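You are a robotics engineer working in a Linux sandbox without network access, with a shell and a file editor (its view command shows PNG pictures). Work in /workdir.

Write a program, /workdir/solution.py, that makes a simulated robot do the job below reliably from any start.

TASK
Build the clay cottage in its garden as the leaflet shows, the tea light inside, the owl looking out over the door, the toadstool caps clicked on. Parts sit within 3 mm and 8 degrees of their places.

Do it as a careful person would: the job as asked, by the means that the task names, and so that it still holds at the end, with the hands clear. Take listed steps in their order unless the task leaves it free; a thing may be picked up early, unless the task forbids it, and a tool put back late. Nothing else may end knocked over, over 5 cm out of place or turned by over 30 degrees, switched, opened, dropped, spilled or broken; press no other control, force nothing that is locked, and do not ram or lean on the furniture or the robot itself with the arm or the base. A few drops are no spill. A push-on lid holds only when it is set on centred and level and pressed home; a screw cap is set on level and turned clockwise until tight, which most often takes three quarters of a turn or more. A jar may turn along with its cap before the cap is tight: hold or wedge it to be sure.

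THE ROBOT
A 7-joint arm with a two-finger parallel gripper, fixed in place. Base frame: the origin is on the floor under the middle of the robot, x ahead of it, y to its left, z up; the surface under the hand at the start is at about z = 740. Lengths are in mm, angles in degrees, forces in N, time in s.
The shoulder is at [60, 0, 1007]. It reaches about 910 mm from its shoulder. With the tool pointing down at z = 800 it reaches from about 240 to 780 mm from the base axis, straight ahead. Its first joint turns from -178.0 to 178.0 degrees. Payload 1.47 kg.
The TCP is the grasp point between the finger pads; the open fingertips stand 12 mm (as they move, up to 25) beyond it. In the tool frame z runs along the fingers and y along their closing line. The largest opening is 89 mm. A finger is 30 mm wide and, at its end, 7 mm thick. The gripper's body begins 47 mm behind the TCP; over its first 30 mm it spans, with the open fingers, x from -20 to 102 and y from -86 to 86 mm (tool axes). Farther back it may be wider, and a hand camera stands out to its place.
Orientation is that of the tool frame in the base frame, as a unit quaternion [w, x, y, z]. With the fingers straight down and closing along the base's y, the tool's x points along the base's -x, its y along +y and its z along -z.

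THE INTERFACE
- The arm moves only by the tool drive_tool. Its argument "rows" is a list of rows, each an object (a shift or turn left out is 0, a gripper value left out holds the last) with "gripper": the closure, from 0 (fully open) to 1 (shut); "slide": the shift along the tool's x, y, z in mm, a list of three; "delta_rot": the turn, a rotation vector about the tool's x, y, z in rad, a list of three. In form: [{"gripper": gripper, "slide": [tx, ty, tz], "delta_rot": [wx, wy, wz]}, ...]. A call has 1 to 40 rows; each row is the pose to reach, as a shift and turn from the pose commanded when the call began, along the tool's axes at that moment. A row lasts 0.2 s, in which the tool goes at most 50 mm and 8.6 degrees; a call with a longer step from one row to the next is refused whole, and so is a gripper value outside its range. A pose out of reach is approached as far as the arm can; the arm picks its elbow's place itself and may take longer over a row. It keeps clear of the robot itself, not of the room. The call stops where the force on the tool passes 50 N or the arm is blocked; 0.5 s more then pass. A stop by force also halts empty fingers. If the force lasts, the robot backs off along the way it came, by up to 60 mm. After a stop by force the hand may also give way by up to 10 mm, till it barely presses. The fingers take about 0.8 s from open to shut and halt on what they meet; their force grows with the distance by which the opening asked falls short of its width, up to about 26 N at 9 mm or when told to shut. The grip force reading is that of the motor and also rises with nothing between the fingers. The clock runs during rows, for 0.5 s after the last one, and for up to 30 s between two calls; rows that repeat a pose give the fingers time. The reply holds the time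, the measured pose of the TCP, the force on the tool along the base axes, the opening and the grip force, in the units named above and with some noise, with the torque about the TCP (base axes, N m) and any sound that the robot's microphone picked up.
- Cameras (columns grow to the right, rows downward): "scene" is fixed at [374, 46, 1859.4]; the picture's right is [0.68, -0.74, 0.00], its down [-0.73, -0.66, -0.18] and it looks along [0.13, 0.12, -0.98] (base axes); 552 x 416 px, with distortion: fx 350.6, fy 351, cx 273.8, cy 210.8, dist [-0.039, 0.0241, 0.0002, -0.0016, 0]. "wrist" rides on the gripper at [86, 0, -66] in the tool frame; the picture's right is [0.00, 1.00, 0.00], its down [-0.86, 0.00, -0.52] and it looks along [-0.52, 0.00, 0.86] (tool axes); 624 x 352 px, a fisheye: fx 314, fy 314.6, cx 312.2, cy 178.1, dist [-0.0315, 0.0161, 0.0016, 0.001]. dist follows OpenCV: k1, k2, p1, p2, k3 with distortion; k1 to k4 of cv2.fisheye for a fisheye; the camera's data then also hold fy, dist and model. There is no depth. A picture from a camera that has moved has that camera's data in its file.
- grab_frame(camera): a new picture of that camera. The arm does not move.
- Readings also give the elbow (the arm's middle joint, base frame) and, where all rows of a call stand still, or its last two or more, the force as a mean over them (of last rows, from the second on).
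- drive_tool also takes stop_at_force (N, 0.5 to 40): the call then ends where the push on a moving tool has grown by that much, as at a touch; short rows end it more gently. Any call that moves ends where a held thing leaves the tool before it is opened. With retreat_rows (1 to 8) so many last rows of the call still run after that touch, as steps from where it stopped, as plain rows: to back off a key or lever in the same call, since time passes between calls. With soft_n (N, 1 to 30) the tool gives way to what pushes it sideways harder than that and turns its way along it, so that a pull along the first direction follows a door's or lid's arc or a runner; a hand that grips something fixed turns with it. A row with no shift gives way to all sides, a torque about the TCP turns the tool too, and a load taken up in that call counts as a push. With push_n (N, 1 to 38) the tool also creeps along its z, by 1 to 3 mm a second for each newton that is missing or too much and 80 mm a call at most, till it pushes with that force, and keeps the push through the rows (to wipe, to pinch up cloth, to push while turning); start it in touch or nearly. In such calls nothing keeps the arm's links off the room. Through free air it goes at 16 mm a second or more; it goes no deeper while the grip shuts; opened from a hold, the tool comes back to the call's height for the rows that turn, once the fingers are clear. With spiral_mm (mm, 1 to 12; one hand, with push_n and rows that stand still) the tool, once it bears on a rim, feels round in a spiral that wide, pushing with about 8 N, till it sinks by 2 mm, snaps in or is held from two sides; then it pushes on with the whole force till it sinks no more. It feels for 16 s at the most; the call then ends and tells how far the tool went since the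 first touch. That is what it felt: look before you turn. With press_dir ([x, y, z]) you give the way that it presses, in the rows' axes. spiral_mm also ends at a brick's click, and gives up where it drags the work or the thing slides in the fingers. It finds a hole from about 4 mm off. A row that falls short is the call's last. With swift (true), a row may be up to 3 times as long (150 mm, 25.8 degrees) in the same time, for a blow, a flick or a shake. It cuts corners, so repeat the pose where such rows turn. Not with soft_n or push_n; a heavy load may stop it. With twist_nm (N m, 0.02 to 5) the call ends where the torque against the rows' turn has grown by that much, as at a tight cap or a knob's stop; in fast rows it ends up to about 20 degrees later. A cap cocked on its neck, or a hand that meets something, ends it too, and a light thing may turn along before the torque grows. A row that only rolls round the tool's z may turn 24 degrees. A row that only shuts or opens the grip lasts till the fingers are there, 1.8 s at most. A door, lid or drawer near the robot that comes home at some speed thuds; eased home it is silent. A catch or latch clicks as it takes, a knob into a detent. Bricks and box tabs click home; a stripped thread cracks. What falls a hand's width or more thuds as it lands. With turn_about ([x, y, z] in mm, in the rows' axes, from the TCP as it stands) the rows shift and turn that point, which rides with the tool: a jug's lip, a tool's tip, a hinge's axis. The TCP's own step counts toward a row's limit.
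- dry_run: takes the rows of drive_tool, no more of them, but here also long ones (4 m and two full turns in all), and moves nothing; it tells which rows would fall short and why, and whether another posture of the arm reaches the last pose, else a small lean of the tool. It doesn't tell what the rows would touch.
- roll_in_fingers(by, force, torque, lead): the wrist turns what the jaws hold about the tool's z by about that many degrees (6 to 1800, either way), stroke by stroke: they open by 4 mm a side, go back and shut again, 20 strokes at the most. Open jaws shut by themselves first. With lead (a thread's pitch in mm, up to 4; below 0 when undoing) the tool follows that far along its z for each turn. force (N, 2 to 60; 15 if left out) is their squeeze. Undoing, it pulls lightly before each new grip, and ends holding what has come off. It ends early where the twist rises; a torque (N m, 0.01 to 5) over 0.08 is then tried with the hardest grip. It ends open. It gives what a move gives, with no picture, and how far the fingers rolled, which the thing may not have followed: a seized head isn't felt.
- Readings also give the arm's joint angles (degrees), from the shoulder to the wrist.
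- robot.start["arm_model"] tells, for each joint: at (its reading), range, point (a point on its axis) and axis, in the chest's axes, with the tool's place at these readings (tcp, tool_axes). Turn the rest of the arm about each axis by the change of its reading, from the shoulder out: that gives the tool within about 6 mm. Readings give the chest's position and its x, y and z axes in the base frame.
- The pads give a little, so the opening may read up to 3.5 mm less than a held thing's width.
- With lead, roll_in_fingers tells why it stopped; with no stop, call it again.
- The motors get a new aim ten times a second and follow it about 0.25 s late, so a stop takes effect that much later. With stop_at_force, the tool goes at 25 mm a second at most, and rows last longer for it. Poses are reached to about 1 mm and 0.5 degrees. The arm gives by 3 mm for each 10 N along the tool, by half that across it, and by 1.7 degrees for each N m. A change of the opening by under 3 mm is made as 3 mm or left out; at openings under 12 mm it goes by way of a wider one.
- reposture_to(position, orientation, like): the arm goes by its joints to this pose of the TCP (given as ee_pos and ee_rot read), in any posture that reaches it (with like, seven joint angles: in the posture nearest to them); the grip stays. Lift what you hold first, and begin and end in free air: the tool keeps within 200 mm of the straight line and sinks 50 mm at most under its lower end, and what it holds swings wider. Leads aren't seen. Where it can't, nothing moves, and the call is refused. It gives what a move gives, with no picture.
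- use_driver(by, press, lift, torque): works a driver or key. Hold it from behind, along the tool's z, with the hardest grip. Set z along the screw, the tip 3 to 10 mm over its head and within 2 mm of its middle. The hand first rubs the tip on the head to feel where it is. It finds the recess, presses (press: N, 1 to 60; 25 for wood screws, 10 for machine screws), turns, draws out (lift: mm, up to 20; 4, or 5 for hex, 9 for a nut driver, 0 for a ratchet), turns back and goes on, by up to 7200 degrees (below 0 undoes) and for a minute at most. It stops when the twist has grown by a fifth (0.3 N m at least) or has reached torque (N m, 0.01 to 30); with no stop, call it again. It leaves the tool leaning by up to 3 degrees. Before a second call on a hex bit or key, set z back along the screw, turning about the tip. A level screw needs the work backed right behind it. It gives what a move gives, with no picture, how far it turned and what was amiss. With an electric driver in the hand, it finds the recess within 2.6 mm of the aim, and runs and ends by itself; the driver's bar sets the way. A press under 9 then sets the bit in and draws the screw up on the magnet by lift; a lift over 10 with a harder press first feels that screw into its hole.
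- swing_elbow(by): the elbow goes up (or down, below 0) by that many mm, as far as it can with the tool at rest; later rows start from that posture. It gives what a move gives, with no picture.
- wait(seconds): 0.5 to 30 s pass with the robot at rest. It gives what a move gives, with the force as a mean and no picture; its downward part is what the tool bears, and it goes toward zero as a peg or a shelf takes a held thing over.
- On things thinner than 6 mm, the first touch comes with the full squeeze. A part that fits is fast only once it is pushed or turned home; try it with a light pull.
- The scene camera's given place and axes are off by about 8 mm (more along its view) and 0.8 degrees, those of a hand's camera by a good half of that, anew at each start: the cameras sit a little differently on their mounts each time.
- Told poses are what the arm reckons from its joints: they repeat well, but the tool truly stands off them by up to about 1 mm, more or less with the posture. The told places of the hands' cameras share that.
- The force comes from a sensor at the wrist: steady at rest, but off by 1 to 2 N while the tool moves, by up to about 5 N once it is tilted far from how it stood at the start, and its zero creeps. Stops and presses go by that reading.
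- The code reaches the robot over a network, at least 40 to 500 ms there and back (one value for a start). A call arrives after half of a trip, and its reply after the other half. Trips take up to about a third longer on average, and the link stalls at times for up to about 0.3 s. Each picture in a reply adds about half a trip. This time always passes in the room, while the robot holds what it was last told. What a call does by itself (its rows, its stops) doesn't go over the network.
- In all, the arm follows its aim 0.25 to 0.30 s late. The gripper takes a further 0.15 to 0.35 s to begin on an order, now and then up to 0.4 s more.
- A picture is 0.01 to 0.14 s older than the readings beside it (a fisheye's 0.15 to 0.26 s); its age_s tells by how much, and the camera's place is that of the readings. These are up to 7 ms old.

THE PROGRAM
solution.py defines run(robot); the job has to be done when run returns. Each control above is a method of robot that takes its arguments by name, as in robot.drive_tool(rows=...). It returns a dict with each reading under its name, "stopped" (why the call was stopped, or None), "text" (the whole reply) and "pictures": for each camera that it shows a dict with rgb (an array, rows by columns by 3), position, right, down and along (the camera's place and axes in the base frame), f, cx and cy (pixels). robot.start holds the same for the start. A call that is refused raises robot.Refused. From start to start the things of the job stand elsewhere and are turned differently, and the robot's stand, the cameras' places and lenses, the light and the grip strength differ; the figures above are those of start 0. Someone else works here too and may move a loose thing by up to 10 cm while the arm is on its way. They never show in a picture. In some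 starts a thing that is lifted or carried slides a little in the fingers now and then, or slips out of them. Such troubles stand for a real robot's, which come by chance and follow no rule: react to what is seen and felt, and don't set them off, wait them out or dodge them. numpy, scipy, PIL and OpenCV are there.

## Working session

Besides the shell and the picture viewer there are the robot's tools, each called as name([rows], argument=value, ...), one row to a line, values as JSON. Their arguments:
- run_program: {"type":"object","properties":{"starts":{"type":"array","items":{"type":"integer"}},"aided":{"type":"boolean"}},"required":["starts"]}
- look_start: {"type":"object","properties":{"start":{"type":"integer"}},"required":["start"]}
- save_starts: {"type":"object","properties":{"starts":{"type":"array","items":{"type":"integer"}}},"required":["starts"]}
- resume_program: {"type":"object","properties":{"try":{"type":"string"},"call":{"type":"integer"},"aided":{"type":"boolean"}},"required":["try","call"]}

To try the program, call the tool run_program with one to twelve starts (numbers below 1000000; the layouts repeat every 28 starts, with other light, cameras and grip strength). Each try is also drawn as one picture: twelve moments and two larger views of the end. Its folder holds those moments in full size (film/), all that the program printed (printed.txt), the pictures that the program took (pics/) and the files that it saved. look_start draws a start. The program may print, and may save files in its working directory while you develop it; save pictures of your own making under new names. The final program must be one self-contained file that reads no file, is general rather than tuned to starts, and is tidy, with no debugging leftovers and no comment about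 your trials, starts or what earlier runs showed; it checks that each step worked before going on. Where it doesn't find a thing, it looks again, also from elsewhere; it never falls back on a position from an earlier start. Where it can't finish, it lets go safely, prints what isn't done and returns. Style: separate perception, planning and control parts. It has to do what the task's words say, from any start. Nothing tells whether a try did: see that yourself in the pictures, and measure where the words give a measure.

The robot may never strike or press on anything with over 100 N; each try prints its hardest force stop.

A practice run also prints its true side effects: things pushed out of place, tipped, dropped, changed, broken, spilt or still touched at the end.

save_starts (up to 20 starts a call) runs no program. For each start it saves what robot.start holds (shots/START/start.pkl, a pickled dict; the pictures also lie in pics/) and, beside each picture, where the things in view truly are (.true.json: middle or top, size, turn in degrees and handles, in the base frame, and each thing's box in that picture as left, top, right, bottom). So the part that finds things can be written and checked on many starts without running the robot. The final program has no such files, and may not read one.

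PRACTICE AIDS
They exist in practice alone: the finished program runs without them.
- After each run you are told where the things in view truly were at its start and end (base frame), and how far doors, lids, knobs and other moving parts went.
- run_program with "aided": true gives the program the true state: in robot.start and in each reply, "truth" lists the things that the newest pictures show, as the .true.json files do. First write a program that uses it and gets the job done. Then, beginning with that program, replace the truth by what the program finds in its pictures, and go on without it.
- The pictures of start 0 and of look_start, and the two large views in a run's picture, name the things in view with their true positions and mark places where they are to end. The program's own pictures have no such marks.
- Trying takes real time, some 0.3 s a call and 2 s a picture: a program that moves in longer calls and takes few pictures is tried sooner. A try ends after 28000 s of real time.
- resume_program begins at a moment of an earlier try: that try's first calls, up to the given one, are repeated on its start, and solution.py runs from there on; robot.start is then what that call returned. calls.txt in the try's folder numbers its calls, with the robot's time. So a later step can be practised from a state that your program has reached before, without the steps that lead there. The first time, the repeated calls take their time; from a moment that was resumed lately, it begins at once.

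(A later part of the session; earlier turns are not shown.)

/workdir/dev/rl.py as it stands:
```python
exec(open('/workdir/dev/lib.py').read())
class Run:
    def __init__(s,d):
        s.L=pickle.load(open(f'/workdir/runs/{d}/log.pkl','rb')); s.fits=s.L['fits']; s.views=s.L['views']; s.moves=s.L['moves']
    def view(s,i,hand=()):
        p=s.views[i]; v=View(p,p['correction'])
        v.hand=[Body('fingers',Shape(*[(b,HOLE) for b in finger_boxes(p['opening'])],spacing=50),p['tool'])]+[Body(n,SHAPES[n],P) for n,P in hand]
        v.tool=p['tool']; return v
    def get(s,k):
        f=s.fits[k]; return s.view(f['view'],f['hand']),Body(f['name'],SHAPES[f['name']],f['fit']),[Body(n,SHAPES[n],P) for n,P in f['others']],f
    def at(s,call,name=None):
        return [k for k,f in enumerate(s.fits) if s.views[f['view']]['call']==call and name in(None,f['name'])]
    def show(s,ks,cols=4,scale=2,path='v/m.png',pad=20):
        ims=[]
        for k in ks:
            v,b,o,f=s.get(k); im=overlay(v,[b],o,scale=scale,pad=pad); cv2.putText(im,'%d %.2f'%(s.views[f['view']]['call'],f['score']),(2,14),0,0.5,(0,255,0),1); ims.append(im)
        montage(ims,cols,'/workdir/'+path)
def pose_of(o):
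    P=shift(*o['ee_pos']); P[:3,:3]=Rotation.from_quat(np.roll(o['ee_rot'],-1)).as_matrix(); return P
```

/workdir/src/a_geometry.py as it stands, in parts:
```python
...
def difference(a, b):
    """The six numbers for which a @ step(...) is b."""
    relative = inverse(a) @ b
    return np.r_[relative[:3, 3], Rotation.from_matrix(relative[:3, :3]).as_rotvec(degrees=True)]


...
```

```bash
cd /workdir && cat > dev/t4.py <<'E'
exec(open('/workdir/dev/rl.py').read())
R=Run('007_start7')
prev=None
for c,n,k,o in R.moves:
    P=pose_of(o); r=k['rows'][-1]; want=np.r_[r['slide'],np.degrees(r['delta_rot'])]
    if prev is not None and np.linalg.norm(want[:3])<3 and c<170 and np.linalg.norm(want)>0:
        e=difference(prev,P); print(c,len(k['rows']),want,'| tool',e,'| base',(P-prev)[:3,3],prev[:3,:3]@e[3:], o['ee_pos'])
    prev=P
E
python3 dev/t4.py | cut -c1-700
```

```text
3 1 [-0.5  -0.5  -0.53  0.06 -0.08  0.1 ] | tool [-0.82 -0.4  -0.38  0.06  0.1   0.1 ] | base [-0.4 -0.9 -0.1] [ 0.1   0.1  -0.06] [60.1, 519.8, 1129.7]
11 3 [ 1.19 -0.01 -1.98  0.    0.    0.  ] | tool [ 1.13 -0.22 -1.88 -0.14  0.    0.08] | base [0.  0.2 2.2] [-0.08  0.   -0.14] [581.5, 0.6, 1129.8]
20 3 [-0.44 -0.53  1.07 -0.15  0.09  0.09] | tool [ 0.02 -0.24  1.   -0.26 -0.    0.44] | base [-0.3  0.4 -0.9] [ 0.   -0.05 -0.51] [488.1, 238.4, 912.2]
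22 3 [ 0.37  0.   -0.79  0.    0.    0.  ] | tool [ 0.29 -0.01 -0.86  0.    0.    0.  ] | base [ 0.  -0.1  0.9] [0. 0. 0.] [488.1, 238.3, 913.1]
26 3 [-0.57  0.64  0.69  0.07  0.38 -0.28] | tool [-0.71 -0.15  0.77  0.09  0.36 -0.46] | base [-0.2  0.3 -1. ] [-0.29 -0.24  0.46] [446.9, 300.1, 911.8]
28 3 [ 0.58  0.01 -1.23  0.    0.    0.  ] | tool [ 1.05  0.04 -1.94  0.    0.    0.  ] | base [ 0.1 -0.1  2.2] [0. 0. 0.] [447.0, 300.0, 914.0]
37 3 [-0.16 -0.25 -0.02  0.24 -0.09  0.24] | tool [-0.57 -0.57  0.1   0.37 -0.18  0.47] | base [-0.7  0.4 -0.1] [ 0.31  0.27 -0.47] [396.3, 60.4, 774.4]
38 3 [ 0.41  0.32 -0.12 -0.13  0.1  -0.22] | tool [ 0.72  0.81 -0.   -0.   -0.   -0.47] | base [ 0.9 -0.6  0. ] [ 0.   -0.    0.47] [397.2, 59.8, 774.4]
39 3 [-0.31 -0.49 -0.12 -0.13  0.1   0.24] | tool [-0.56 -0.98  0.2  -0.48  0.17  0.47] | base [-0.8  0.8 -0.2] [-0.42 -0.29 -0.47] [396.4, 60.6, 774.2]
40 3 [ 0.26  0.49 -0.32  0.36 -0.07 -0.22] | tool [ 0.13  1.08 -1.09  0.48 -0.17 -0.47] | base [ 0.4 -1.   1.1] [0.42 0.29 0.47] [396.8, 59.6, 775.3]
49 3 [-1.35  0.05  0.57 -0.03  0.23  0.09] | tool [-1.25  0.25  1.31  0.25  0.41 -0.  ] | base [-1.  -0.8 -1.3] [ 0.41 -0.25 -0.  ] [526.6, 273.3, 791.4]
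50 3 [-0.1  -0.2  -0.73 -0.28 -0.19  0.09] | tool [-0.09 -0.27 -0.7  -0.25 -0.41  0.  ] | base [-0.2  0.2  0.7] [-0.41  0.25  0.  ] [526.4, 273.5, 792.1]
51 3 [-0.01  0.07 -0.03 -0.03  0.23  0.09] | tool [-0.05  0.09  0.    0.25  0.41  0.47] | base [ 0.  -0.1  0. ] [ 0.41 -0.25 -0.47] [526.4, 273.4, 792.1]
73 3 [-1.09 -0.43 -0.52  0.05  0.2  -0.02] | tool [-1.16 -1.04  0.01  0.    0.    0.  ] | base [-1.5  0.4  0. ] [0. 0. 0.] [507.8, 311.7, 815.7]
74 3 [ 0.06  0.61 -0.53  0.05  0.2  -0.02] | tool [-0.32  0.4  -0.8   0.12  0.5  -0.  ] | base [-0.1 -0.5  0.8] [ 0.33 -0.39 -0.  ] [507.7, 311.2, 816.5]
75 3 [ 0.38  0.21  0.28 -0.07 -0.29 -0.02] | tool [ 0.4   0.99  0.3  -0.12 -0.5   0.  ] | base [ 0.8 -0.7 -0.3] [-0.33  0.39  0.  ] [508.5, 310.5, 816.2]
88 3 [-0.33 -0.33  0.44 -0.04 -0.   -0.05] | tool [0. 0. 0. 0. 0. 0.] | base [0. 0. 0.] [0. 0. 0.] [294.2, 386.5, 858.8]
89 3 [-0.33 -0.33  0.44 -0.04 -0.   -0.05] | tool [-0.87 -0.97  0.9   0.    0.    0.  ] | base [ 0.1 -1.3 -0.9] [0. 0. 0.] [294.3, 385.2, 857.9]
90 3 [ 0.54  0.64 -0.46 -0.04 -0.   -0.05] | tool [ 0.93  0.55  0.    0.    0.   -0.62] | base [-0.4  1.   0. ] [0.   0.   0.62] [293.9, 386.2, 857.9]
91 3 [-0.39  0.09 -0.46 -0.04 -0.    0.56] | tool [-0.06 -0.08 -1.3  -0.11  0.04  0.62] | base [ 0.  -0.1  1.3] [ 0.11 -0.04 -0.62] [293.9, 386.1, 859.2]
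100 3 [-0.89 -0.82 -0.29  0.08  0.14  0.19] | tool [-0.35 -1.08 -0.8   0.    0.    0.  ] | base [-0.8  0.8  0.8] [0. 0. 0.] [507.0, 311.6, 916.1]
101 3 [-0.54  0.25  0.51  0.08  0.14  0.19] | tool [-0.76  0.4   0.3   0.64  0.27  0.58] | base [-0.5 -0.7 -0.3] [ 0.7   0.05 -0.58] [506.5, 310.9, 915.8]
102 3 [ 0.22 -0.14  0.21 -0.56 -0.13 -0.39] | tool [ 0.09  0.5   1.   -1.   -0.24 -0.22] | base [ 0.3 -0.4 -1. ] [-1.   -0.24  0.22] [506.8, 310.5, 914.8]
104 3 [-0.05  0.83 -2.   -0.2  -0.16  0.3 ] | tool [-1.07  0.34 -1.7  -0.14 -0.39  0.47] | base [-0.8 -0.8  1.7] [-0.3   0.28 -0.47] [506.3, 311.1, 868.7]
105 3 [ 1.02  0.48 -0.3  -0.06  0.23 -0.17] | tool [ 1.25  0.63 -0.71 -0.19  0.31 -0.25] | base [1.4 0.  0.7] [-0.03 -0.36  0.25] [507.7, 311.1, 869.4]
106 3 [-0.23 -0.15  0.4   0.13 -0.08  0.08] | tool [-0.31 -0.27  0.6   0.03 -0.11 -0.  ] | base [-0.4  0.1 -0.6] [-0.03  0.11 -0.  ] [507.3, 311.2, 868.8]
107 3 [ 0.08  0.13 -0.2   0.11  0.03  0.08] | tool [ 0.09  0.05 -0.2  -0.03  0.11  0.  ] | base [0.1 0.  0.2] [ 0.03 -0.11  0.  ] [507.4, 311.2, 869.0]
118 3 [ 0.87 -0.25  0.21  0.29  0.04  0.02] | tool [ 1.11 -1.03  0.09  0.    0.    0.  ] | base [ 1.5  0.2 -0.1] [0. 0. 0.] [325.8, 426.5, 888.5]
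119 3 [-0.24  0.78  0.11  0.29  0.04  0.02] | tool [ 0.01  1.22 -0.19  0.62 -0.32 -0.  ] | base [-0.7 -1.   0.2] [ 0.69 -0.1  -0.  ] [325.1, 425.5, 888.7]
121 3 [-0.35 -0.24 -0.19 -0.25 -0.15  0.02] | tool [-0.98 -0.17 -0.1  -0.54 -0.19 -0.  ] | base [-0.7  0.7  0.1] [-0.33  0.47 -0.  ] [324.6, 426.3, 858.3]
122 3 [ 0.62 -0.07 -0.09  0.29  0.04  0.02] | tool [ 0.73  0.34 -0.2   0.    0.    0.  ] | base [ 0.4 -0.7  0.2] [0. 0. 0.] [325.0, 425.6, 858.5]
123 3 [-0.11 -0.41  0.11  0.29  0.04  0.02] | tool [ 0.17 -0.98 -0.    0.54  0.19  0.  ] | base [0.7 0.7 0. ] [ 0.33 -0.47  0.  ] [325.7, 426.3, 858.5]
124 3 [-0.28  0.56  0.11 -0.25 -0.15  0.02] | tool [-1.28  0.79  0.09  0.    0.    0.  ] | base [-1.5  0.1 -0.1] [0. 0. 0.] [324.2, 426.4, 858.4]
133 3 [-0.92 -0.45 -0.1   0.09 -0.2   0.15] | tool [-0.81 -0.61 -0.5   0.38 -0.62  0.11] | base [-1.   0.2  0.5] [ 0.07  0.72 -0.11] [544.6, 236.5, 869.3]
134 3 [-0.1   0.17  0.41 -0.29  0.42  0.03] | tool [-0.22  0.01  0.4  -0.35  0.51  0.47] | base [-0.2 -0.1 -0.4] [-0.1  -0.61 -0.47] [544.4, 236.4, 868.9]
135 3 [ 0.12  0.16  0.01  0.06 -0.09 -0.44] | tool [-0.09 -0.04  0.8  -0.14  0.09 -0.47] | base [-0.1  0.  -0.8] [-0.09 -0.14  0.47] [544.3, 236.4, 868.1]
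137 3 [ 0.52 -0.22 -2.   -0.41 -0.08  0.15] | tool [ 0.27 -0.11 -1.5  -0.5   0.12 -0.  ] | base [0.2 0.2 1.5] [-0.4  -0.33 -0.  ] [545.2, 236.1, 867.7]
138 3 [ 0.25 -0.11 -0.5   0.09 -0.2   0.15] | tool [ 0.09  0.04 -0.5  -0.12 -0.5  -0.  ] | base [0.1 0.  0.5] [-0.33  0.4  -0.  ] [545.3, 236.1, 868.2]
139 3 [ 0.16 -0.15 -0.    0.21  0.3   0.15] | tool [ 0.71 -0.32 -0.8   0.12  0.5   0.58] | base [0.5 0.6 0.8] [ 0.32 -0.4  -0.58] [545.8, 236.7, 869.0]
140 3 [-0.56  0.18  0.8   0.09 -0.2  -0.44] | tool [-1.16  0.34  1.49  0.41 -0.26 -0.58] | base [-0.9 -0.8 -1.5] [0.26 0.41 0.59] [544.9, 235.9, 867.5]
142 3 [-0.89 -0.53 -2.    0.18  0.41  0.26] | tool [-1.49 -0.83 -1.49  0.1   0.61  0.47] | base [-1.7  0.1  1.5] [ 0.35 -0.51 -0.47] [544.3, 237.0, 867.3]
143 3 [ 0.61  0.29 -0.5   0.09 -0.2  -0.21] | tool [ 0.43  0.97 -0.6   0.    0.    0.  ] | base [ 0.8 -0.7  0.6] [0. 0. 0.] [545.1, 236.3, 867.9]
144 3 [ 0.19 -0.68  0.1   0.09 -0.2  -0.21] | tool [ 0.82 -1.27  0.11  0.41 -0.26 -0.47] | base [ 0.2  1.5 -0.1] [0.26 0.41 0.47] [545.3, 237.8, 867.8]
145 3 [-0.64  0.58 -0.01 -0.33  0.06  0.26] | tool [-1.2   0.86 -0.21 -0.34 -0.08  0.22] | base [-0.7 -1.3  0.2] [-0.34 -0.08 -0.22] [544.6, 236.5, 868.0]
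147 3 [-1.33 -0.31 -2.   -0.13  0.22  0.03] | tool [-1.54 -0.74 -1.6  -0.49  0.59 -0.  ] | base [-1.7  0.   1.6] [-0.18 -0.75 -0.  ] [543.8, 237.3, 867.8]
148 3 [ 0.21  0.44 -0.4   0.36 -0.37  0.04] | tool [ 0.3   1.03 -1.09  0.38 -0.62  0.  ] | base [ 0.7 -0.8  1.1] [0.07 0.72 0.  ] [544.5, 236.5, 868.9]
149 3 [-0.08 -0.59  0.7  -0.02  0.25  0.03] | tool [-0.56 -1.37  0.7   0.12  0.5   0.11] | base [-1.1  1.  -0.7] [ 0.32 -0.4  -0.11] [543.4, 237.5, 868.2]
150 3 [ 0.48  0.79 -0.   -0.14 -0.25 -0.08] | tool [ 0.86  0.97  0.7  -0.12 -0.5   0.03] | base [ 1.2 -0.5 -0.7] [-0.32  0.4  -0.02] [544.6, 237.0, 867.5]
152 3 [-0.82  0.27 -2.   -0.02  0.25 -0.1 ] | tool [-1.12  0.24 -2.    0.12  0.5  -0.  ] | base [-0.9 -0.7  2. ] [ 0.32 -0.4  -0.  ] [543.5, 236.2, 868.3]
153 3 [ 0.29  0.02  0.   -0.14 -0.25 -0.1 ] | tool [-0.05 -0.13  0.3  -0.5   0.12 -0.47] | base [-0.1  0.1 -0.3] [-0.4  -0.33  0.47] [543.4, 236.3, 868.0]
154 3 [ 0.34  0.16 -0.3   0.36 -0.37  0.37] | tool [ 0.09  0.05 -0.5   0.37 -0.62  0.47] | base [0.1 0.  0.5] [ 0.07  0.72 -0.47] [543.5, 236.3, 868.5]
155 3 [ 0.25  0.11  0.2  -0.02  0.25 -0.1 ] | tool [1.4  0.78 0.3  0.   0.   0.  ] | base [ 1.6 -0.1 -0.3] [0. 0. 0.] [545.1, 236.2, 868.2]
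157 3 [ 0.51  0.99 -2.   -0.16 -0.14 -0.08] | tool [ 0.12  0.93 -1.6   0.    0.    0.  ] | base [ 0.5 -0.8  1.6] [0. 0. 0.] [543.8, 235.5, 867.9]
158 3 [ 0.39  0.06 -0.4  -0.16 -0.14 -0.08] | tool [ 0.9   0.2  -0.6  -0.56 -0.13  0.02] | base [0.9 0.2 0.6] [-0.56 -0.13 -0.03] [544.7, 235.7, 868.5]
159 3 [-0.51 -0.15  0.2   0.4  -0.01 -0.1 ] | tool [-0.19 -0.53 -0.2   0.41 -0.26 -0.61] | base [-0.4  0.4  0.2] [0.26 0.41 0.61] [544.3, 236.1, 868.7]
160 3 [-0.33  0.39  0.4  -0.02  0.25  0.51] | tool [-1.03  0.28  0.5   0.15  0.39  0.61] | base [-0.8 -0.7 -0.5] [ 0.3  -0.28 -0.61] [543.5, 235.4, 868.2]
162 3 [ 0.13 -0.3  -2.   -0.14 -0.25  0.15] | tool [-0.41 -1.21 -2.1  -0.12 -0.5   0.58] | base [-0.9  0.9  2.1] [-0.32  0.4  -0.58] [544.1, 236.2, 868.0]
163 3 [ 0.54  0.9   0.1  -0.02  0.25 -0.44] | tool [ 0.62  1.28  0.2  -0.11 -0.03 -0.58] | base [ 1.1 -0.9 -0.2] [-0.11 -0.03  0.58] [545.2, 235.3, 867.8]
164 3 [-0.07 -0.38 -0.1   0.1   0.27  0.15] | tool [-0.14 -0.4  -0.1  -0.26  0.64  0.  ] | base [-0.3  0.3  0.1] [ 0.04 -0.7   0.  ] [544.9, 235.6, 867.9]
165 3 [ 0.07  0.02  0.    0.36 -0.37  0.15] | tool [-0.04  0.09 -0.4   0.52 -0.23  0.  ] | base [ 0.  -0.1  0.4] [0.37 0.44 0.  ] [544.9, 235.5, 868.3]
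167 3 [ 0.78 -0.08 -2.    0.01  0.14 -0.44] | tool [ 0.26 -0.32 -1.8   0.   -0.   -0.58] | base [0.1 0.4 1.8] [ 0.   -0.    0.58] [545.6, 236.3, 868.0]
168 3 [ 0.52  0.24 -0.2   0.01  0.14  0.15] | tool [0. 0. 0. 0. 0. 0.] | base [0. 0. 0.] [0. 0. 0.] [545.6, 236.3, 868.0]
169 3 [ 0.52  0.24 -0.2   0.01  0.14  0.15] | tool [ 1.26  0.6  -0.9   0.12  0.5  -0.  ] | base [1.4 0.  0.9] [ 0.33 -0.4  -0.  ] [547.0, 236.3, 868.9]
```

```bash
cd /workdir && ls . src dev runs && wc -l src/*.py dev/*.py && cat src/a_geometry.py src/b_kit.py
```

```text
.:
dev
pics
runs
shots
solution.py
src
start0
v

dev:
base.py
base2.py
cal5.pkl
cam_tmp.py
col.py
ex1.py
ex2.py
ex3.py
hook.py
lib.py
m_fing.py
m_plate.py
m_rack.py
m_small.py
m_small2.py
mk.sh
mod.py
mont.py
rl.py
t2.py
t3.py
t4.py
t_find.py
t_find2.py
t_plan.py

runs:
002_start1
004_start1
005_start20
006_start12
006_start20
006_start5
006_start7
007_start7

src:
a_geometry.py
b_kit.py
c_vision.py
d_search.py
e_planning.py
f_control.py
   159 src/a_geometry.py
   195 src/b_kit.py
   268 src/c_vision.py
   211 src/d_search.py
   250 src/e_planning.py
   246 src/f_control.py
    50 dev/base.py
    48 dev/base2.py
    18 dev/cam_tmp.py
    27 dev/col.py
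    29 dev/ex1.py
    33 dev/ex2.py
    18 dev/ex3.py
    45 dev/hook.py
    24 dev/lib.py
    17 dev/m_fing.py
    32 dev/m_plate.py
    26 dev/m_rack.py
    51 dev/m_small.py
    36 dev/m_small2.py
    71 dev/mod.py
    15 dev/mont.py
    19 dev/rl.py
    15 dev/t2.py
    18 dev/t3.py
     8 dev/t4.py
    32 dev/t_find.py
    33 dev/t_find2.py
    26 dev/t_plan.py
  2020 total
"""Builds the clay cottage night light in its garden, in the order of the leaflet."""
import functools
import itertools
from dataclasses import dataclass

import cv2
import numpy as np
from scipy import ndimage
from scipy.spatial import ConvexHull
from scipy.spatial.transform import Rotation

# ======================================================================================
# Geometry. Poses are 4 x 4 matrices; lengths are in mm and angles in degrees.
# ======================================================================================

TABLE_Z = 740.0


def shift(x=0.0, y=0.0, z=0.0):
    pose = np.eye(4)
    pose[:3, 3] = x, y, z
    return pose


def turn(x=0.0, y=0.0, z=0.0):
    """The pose of a rotation vector."""
    pose = np.eye(4)
    pose[:3, :3] = Rotation.from_rotvec([x, y, z], degrees=True).as_matrix()
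    return pose


def step(delta):
    """The pose of a shift (first three numbers) and a rotation vector (last three)."""
    return shift(*delta[:3]) @ turn(*delta[3:])


def difference(a, b):
    """The six numbers for which a @ step(...) is b."""
    relative = inverse(a) @ b
    return np.r_[relative[:3, 3], Rotation.from_matrix(relative[:3, :3]).as_rotvec(degrees=True)]


def inverse(pose):
    result = np.eye(4)
    result[:3, :3] = pose[:3, :3].T
    result[:3, 3] = -pose[:3, :3].T @ pose[:3, 3]
    return result


def apply(pose, points):
    return np.asarray(points, float) @ pose[:3, :3].T + pose[:3, 3]


def on_table(x, y, yaw=0.0):
    return shift(x, y, TABLE_Z) @ turn(z=yaw)


def raised(pose, height):
    return shift(z=height) @ pose


def yaw_of(pose):
    return np.degrees(np.arctan2(pose[1, 0] - pose[0, 1], pose[0, 0] + pose[1, 1]))


def tilt_of(pose):
    return np.degrees(np.arccos(np.clip(pose[2, 2], -1, 1)))


def wrap(angle):
    return (angle + 180) % 360 - 180


def unit(vectors):
    return vectors / (np.linalg.norm(vectors, axis=-1, keepdims=True) + 1e-12)


def box(x, y, z):
    """The corners of a box; each argument is a pair of limits, or a width about zero."""
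    return np.array(list(itertools.product(*[v if np.ndim(v) else (-v / 2, v / 2) for v in (x, y, z)])), float)


def lathe(profile, at=(0, 0), sides=24):
    """The points of a solid turned about z, from pairs of diameter and height."""
    angles = np.arange(sides) * 2 * np.pi / sides
    return np.array([(at[0] + d / 2 * np.cos(a), at[1] + d / 2 * np.sin(a), z) for d, z in profile for a in angles])


def slab(outline, y):
    """The points of an outline in x and z, drawn out between two values of y."""
    return np.array([(x, side, z) for x, z in outline for side in y], float)


def oval(middle, size):
    """The points of an ellipsoid."""
    ball = lathe([(np.cos(a), np.sin(a) / 2) for a in np.radians([-80, -55, -28, 0, 28, 55, 80])], sides=14)
    return ball * size + middle


class Shape:
    """A union of coloured convex solids, each given by its corner points."""

    CREASE = np.cos(np.radians(32))

    def __init__(self, *solids, spacing=2.0):
        planes, colours, samples = [], [], []
        for points, colour in solids:
            hull = ConvexHull(points)
            _, first = np.unique(hull.equations.round(4), axis=0, return_index=True)
            planes.append(hull.equations[first])
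            colours += [colour] * len(first)
            samples += self._edge_samples(hull, spacing)
        self.first_plane = np.cumsum([0] + [len(p) for p in planes[:-1]])
        self.solid_of = np.repeat(np.arange(len(planes)), [len(p) for p in planes])
        self.planes = np.vstack(planes)
        self.colours = np.array(colours, float)
        self.points, self.tangents, self.left, self.right = np.array(samples).transpose(1, 0, 2)
        self.corners = np.vstack([points for points, _ in solids])
        self.low, self.high = self.corners.min(0), self.corners.max(0)
        self.middle = (self.low + self.high) / 2
        self.radius = np.linalg.norm(self.corners - self.middle, axis=1).max()

    @staticmethod
    def _edge_samples(hull, spacing):
        samples = []
        normals = hull.equations[:, :3]
        for facet, corners in enumerate(hull.simplices):
            for k, other in enumerate(hull.neighbors[facet]):
                if other > facet and normals[facet] @ normals[other] < 0.9999:
                    a, b = hull.points[np.delete(corners, k)]
                    count = max(1, round(np.linalg.norm(b - a) / spacing))
                    samples += [(a + (b - a) * (i + 0.5) / count, unit(b - a), normals[facet], normals[other])
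                                for i in range(count)]
        return samples

    def edges_from(self, eye):
        """Points and tangents of the creases and outlines that face an eye."""
        sight = eye - self.points
        left, right = (sight * self.left).sum(1) > 0, (sight * self.right).sum(1) > 0
        keep = (left != right) | (left & ((self.left * self.right).sum(1) < self.CREASE))
        return self.points[keep], self.tangents[keep]

    def cast(self, eye, rays):
        """For each ray from an eye, the distance to the first face that it meets and that face."""
        slope = rays @ self.planes[:, :3].T
        slope[slope == 0] = 1e-12
        reach = -(self.planes[:, :3] @ eye + self.planes[:, 3]) / slope
        entering = np.where(slope < 0, reach, -np.inf)
        enter = np.maximum.reduceat(entering, self.first_plane, axis=1)
        leave = np.minimum.reduceat(np.where(slope > 0, reach, np.inf), self.first_plane, axis=1)
        enter[(enter > leave) | (enter < 0)] = np.inf
        solid = enter.argmin(1)
        return enter.min(1), np.where(self.solid_of == solid[:, None], entering, -np.inf).argmax(1)

    def distance(self, points):
        """How far each point is outside the shape, at least; below zero inside."""
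        outside = points @ self.planes[:, :3].T + self.planes[:, 3]
        return np.maximum.reduceat(outside, self.first_plane, axis=1).min(1)

# ======================================================================================
# The kit. Each shape stands on z = 0; the fronts of the plate, the gables and the owl face -y.
# ======================================================================================

TABLE_COLOUR = (128, 116, 106)
GRASS, GROOVE, FIR, HOLE = (130, 173, 101), (60, 88, 46), (56, 104, 74), (20, 25, 15)
CREAM, WHITE, STONE, PAPER = (236, 228, 204), (228, 228, 224), (160, 158, 155), (225, 220, 210)
DOWEL, OAK, BEAM, AMBER = (200, 175, 130), (175, 142, 100), (85, 58, 38), (225, 175, 60)
TILE, RED, CLAY, FEATHER, BLUE = (185, 76, 63), (205, 70, 62), (200, 130, 92), (172, 110, 72), (62, 100, 175)

PLATE_TOP, SLOT_FLOOR = 14.0, 6.0
HOUSE, TRUNK = (-42.0, 24.0), (72.0, 42.0)
STEMS, FENCE_SLOTS = ((52.0, -22.0), (96.0, -14.0)), ((-58.0, -74.0), (28.0, -74.0))
GABLE_OFFSET, WALL_OFFSET, RIDGE_PEG_OFFSET, RIDGE_TOP = 42.0, 40.0, 36.0, 76.0
RACK_PITCH = 52.0


def peg(at, bottom, top):
    return lathe([(6, bottom), (6, top - 1.5), (3.5, top)], at, 12), DOWEL


def arch(width, height, y):
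    top = [(width / 2 * np.cos(a), height - width / 2 * (1 - np.sin(a))) for a in np.linspace(0, np.pi, 9)]
    return slab(top + [(-width / 2, 0), (width / 2, 0)], y)


def window(diameter, height, y):
    angles = np.arange(16) * np.pi / 8
    return slab(np.c_[np.cos(angles), np.sin(angles)] * diameter / 2 + (0, height), y), BEAM


def plate_shape():
    """Grooves and hollows are drawn on as dark patches, and a lighter one stands for each stepping stone."""
    corners = [(sx * (95 + 30 * np.cos(a)), sy * (62 + 30 * np.sin(a)), z) for sx in (-1, 1) for sy in (-1, 1)
               for a in np.linspace(0, np.pi / 2, 6) for z in (0, PLATE_TOP)]
    skin = (PLATE_TOP - 1, PLATE_TOP + 0.05)
    x, y = HOUSE
    hollows = [box(101.2, 10.2, skin) + (x, y + side * GABLE_OFFSET, 0) for side in (-1, 1)]
    hollows += [box(10.2, 2 * GABLE_OFFSET, skin) + (x + side * WALL_OFFSET, y, 0) for side in (-1, 1)]
    hollows += [box(29.2, 14.2, skin) + (x, y - GABLE_OFFSET, 0), lathe([(39.4, z) for z in skin], HOUSE)]
    hollows += [box(63.4, 15.4, skin) + (*slot, 0) for slot in FENCE_SLOTS]
    stone = lathe([(1, PLATE_TOP - 1), (1, PLATE_TOP + 0.3)]) * (18, 12, 1)
    solids = [(np.array(corners), GRASS)] + [(hollow, GROOVE) for hollow in hollows]
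    solids += [(apply(shift(x, y) @ turn(z=angle), stone), (185, 180, 170))
               for x, y, angle in ((-40, -34, 0), (-26, -48, -20), (-15, -62, 0))]
    solids += [(lathe([(19.6, PLATE_TOP), (16, 30)], TRUNK), (100, 65, 50)), peg(TRUNK, 30, 80)]
    for stem in STEMS:
        solids += [(lathe([(16, PLATE_TOP), (13.2, 32)], stem), (215, 210, 195)), peg(stem, 32, 39)]
    return Shape(*solids)


def rack_shape():
    cuts = [-18, -7.25, 7.25] + [k * RACK_PITCH + side * 5.2 for k in range(1, 5) for side in (-1, 1)] + [226]
    return Shape((box(70, (-18, 226), (0, SLOT_FLOOR)), OAK),
                 *[(box(70, span, (0, 14)), OAK) for span in zip(cuts[::2], cuts[1::2])])


def gable_shape(*openings):
    solids = [(slab([(-50, 0), (50, 0), (50, 72), (0, 112), (-50, 72)], (-4.5, 4.5)), CREAM)]
    for side in (-1, 1):
        solids += [(box((side * a, side * b), (0, 9.3), (11.5, 67.8)), CREAM) for a, b in ((31, 35), (45.2, 49.6))]
    return Shape(*solids, *openings)


def roof_shape():
    def layer(side, low, high, y):
        return slab([(side * 62, low), (side * 62, high), (0, low + 49.6), (0, high + 49.6)], y)

    solids = [(box(15.6, 109, (57, RIDGE_TOP)), TILE)]
    for side in (-1, 1):
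        solids += [(layer(side, 8, 14.4, (-54.5, 54.5)), TILE),
                   (box(7.2, 7.2, (RIDGE_TOP, 85.3)) + (0, side * RIDGE_PEG_OFFSET, 0), DOWEL)]
        solids += [(layer(side, 0, 8, (end * 47.6, end * 54.5)), BEAM) for end in (-1, 1)]
    return Shape(*solids)


def owl_shape():
    solids = [(lathe([(21.4, 0), (21.4, 18), (19.6, 26), (19, 30), (18, 34.7)]), FEATHER),
              (oval((0, -9.8, 17), (13.4, 3, 11.5)), (215, 205, 185))]
    for side in (-1, 1):
        solids += [(lathe([(5.8, 33.7), (4.7, 38), (1.5, 41)], (side * 7.3, 0), 10), FEATHER),
                   (oval((side * 4.5, -8.4, 30.3), (8.2, 3, 8.2)), WHITE),
                   (oval((side * 10.7, 1, 17), (3, 12.2, 16.3)), (110, 65, 40))]
    return Shape(*solids, spacing=1.5)


def fence_shape():
    picket = slab([(-4.6, 10), (4.6, 10), (4.6, 35.6), (0, 41.7), (-4.6, 35.6)], (-2.9, 2.9))
    return Shape((box(62, 14, (0, 10.3)), WHITE), (box(48, 4.5, (16, 23)), WHITE),
                 *[(picket + (12 * k, 0, 0), WHITE) for k in range(-2, 3)])


def turned_shape(profile, colour, *extras):
    return Shape((lathe(profile, sides=32), colour), *extras, spacing=1.5)


def bore(top):
    return lathe([(6.8, top - 1), (6.8, top + 0.05)], sides=16), HOLE


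SHAPES = {
    "plate": plate_shape(),
    "rack": rack_shape(),
    "leaflet": Shape((apply(shift(z=3) @ turn(x=-30), box(420, (0, 2), (0, 297))), PAPER), spacing=6),
    "door": Shape((arch(28, 54, (-6.5, 6.5)), BLUE), spacing=1.5),
    "side wall": Shape((box(73.6, 9, (0, 72)), CREAM), window(28.4, 44, (-4.6, 4.6))),
    "doorway gable": gable_shape(window(22.3, 80, (-4.6, 0)), (arch(30.6, 55.4, (-4.6, 4.6)), (100, 88, 72))),
    "window gable": gable_shape(window(28.4, 44, (-4.6, 0))),
    "roof": roof_shape(),
    "owl": owl_shape(),
    "fence": fence_shape(),
    "chimney": Shape((box(22.2, 22.2, (0, 26)), STONE), (box(26, 26, (26, 29.6)), STONE), peg((0, 0), 29.6, 39),
                     spacing=1.5),
    "tea light": turned_shape([(37, 0), (37, 18.8)], WHITE,
                              (lathe([(4.5, 18.8), (8.7, 25), (6, 30.5), (1, 36)], sides=12), AMBER)),
    "chimney pot": turned_shape([(15.8, 0), (15.8, 16)], CLAY, bore(16)),
    "large tier": turned_shape([(52.5, 0), (54, 9), (18, 20)], FIR, bore(20)),
    "medium tier": turned_shape([(43, 0), (44, 9), (18, 20)], FIR, bore(20)),
    "small tier": turned_shape([(31.5, 0), (32, 10), (2, 33.8)], FIR),
    "cap": turned_shape([(29.6, 0), (29.6, 8), (27.6, 11), (23, 13.8), (16, 16), (2, 17.5)], RED),
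}



# The smallest turn about z after which a part looks the same.
ROUND = 15
SYMMETRY = {"plate": 360, "rack": 360, "leaflet": 360, "doorway gable": 360, "window gable": 360, "owl": 360,
            "door": 180, "side wall": 180, "roof": 180, "fence": 180, "chimney": 90, "tea light": ROUND,
            "chimney pot": ROUND, "large tier": ROUND, "medium tier": ROUND, "small tier": ROUND, "cap": ROUND}

FULL_OPENING, TAKING_GAP, RELEASE_GAP = 88.0, 7.0, 3.5


@dataclass
class Hold:
    """Two faces for the pads: their distance, the heights that the pads cover, and the turns of the hand."""
    width: float
    lowest: float
    span: float
    headings: tuple = (0,)
    cost: float = 0.0
    offsets: tuple = (0,)


HOLDS = {
    "door": [Hold(13, 34, 18)],
    "tea light": [Hold(37, 10, 9)],
    "doorway gable": [Hold(9, 87, 20, (0, 180))],
    "window gable": [Hold(9, 87, 20, (0, 180))],
    "side wall": [Hold(9, 54, 18)],
    "roof": [Hold(15.6, 60, 16, (90,)), Hold(79.2, 77, 8, cost=8)],
    "owl": [Hold(21.4, 8, 18, (0, 180)), Hold(24, 8, 18, (90, 270))],
    "chimney": [Hold(26, 14, 16)],
    "chimney pot": [Hold(15.8, 3, 13)],
    "large tier": [Hold(54, 1.5, 7.5)],
    "medium tier": [Hold(44, 1.5, 7.5)],
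    "small tier": [Hold(32, 1.5, 8.5)],
    "fence": [Hold(5.8, 18, 18), Hold(57.2, 16, 18, (90,), 1, (0, -9, 9))],
    "cap": [Hold(29.6, 1.5, 6.5)],
}


@dataclass
class Seat:
    """A part's place in the frame of what it sits on, and how far above it the part first meets its guides."""
    name: str
    host: str
    pose: np.ndarray
    depth: float


def seats(name, host, depth, *places):
    return [Seat(name, host, shift(x, y, z) @ turn(z=yaw), depth) for x, y, z, yaw in places]


# In the leaflet's order; the seats within a step are filled in any order.
STEPS = [
    seats("tea light", "plate", 8, (*HOUSE, SLOT_FLOOR, 0)),
    seats("door", "plate", 8, (HOUSE[0], HOUSE[1] - GABLE_OFFSET, SLOT_FLOOR, 0)),
    seats("doorway gable", "plate", 54, (HOUSE[0], HOUSE[1] - GABLE_OFFSET, SLOT_FLOOR, 0)),
    seats("window gable", "plate", 8, (HOUSE[0], HOUSE[1] + GABLE_OFFSET, SLOT_FLOOR, 180)),
    seats("side wall", "plate", 84, *[(HOUSE[0] + side * WALL_OFFSET, HOUSE[1], SLOT_FLOOR, 90) for side in (-1, 1)]),
    seats("roof", "plate", 10, (*HOUSE, 60.4, 0)),
    seats("owl", "roof", 9.5, (0, -RIDGE_PEG_OFFSET, RIDGE_TOP, 0)),
    seats("chimney", "roof", 9.5, (0, RIDGE_PEG_OFFSET, RIDGE_TOP, 0)),
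    seats("chimney pot", "chimney", 9.5, (0, 0, 29.6, 0)),
    seats("large tier", "plate", 50, (*TRUNK, 30, 0)),
    seats("medium tier", "plate", 30, (*TRUNK, 50, 0)),
    seats("small tier", "plate", 10, (*TRUNK, 70, 0)),
    seats("fence", "plate", 8, *[(*slot, SLOT_FLOOR, 0) for slot in FENCE_SLOTS]),
    seats("cap", "plate", 7, *[(*stem, 32, 0) for stem in STEMS]),
]
RACKED = [("door", 0), ("side wall", 1), ("side wall", 2), ("doorway gable", 3), ("window gable", 4)]
LOOSE = ["roof", "large tier", "medium tier", "small tier", "tea light", "fence", "fence", "cap", "cap", "owl",
         "chimney pot", "chimney"]
```

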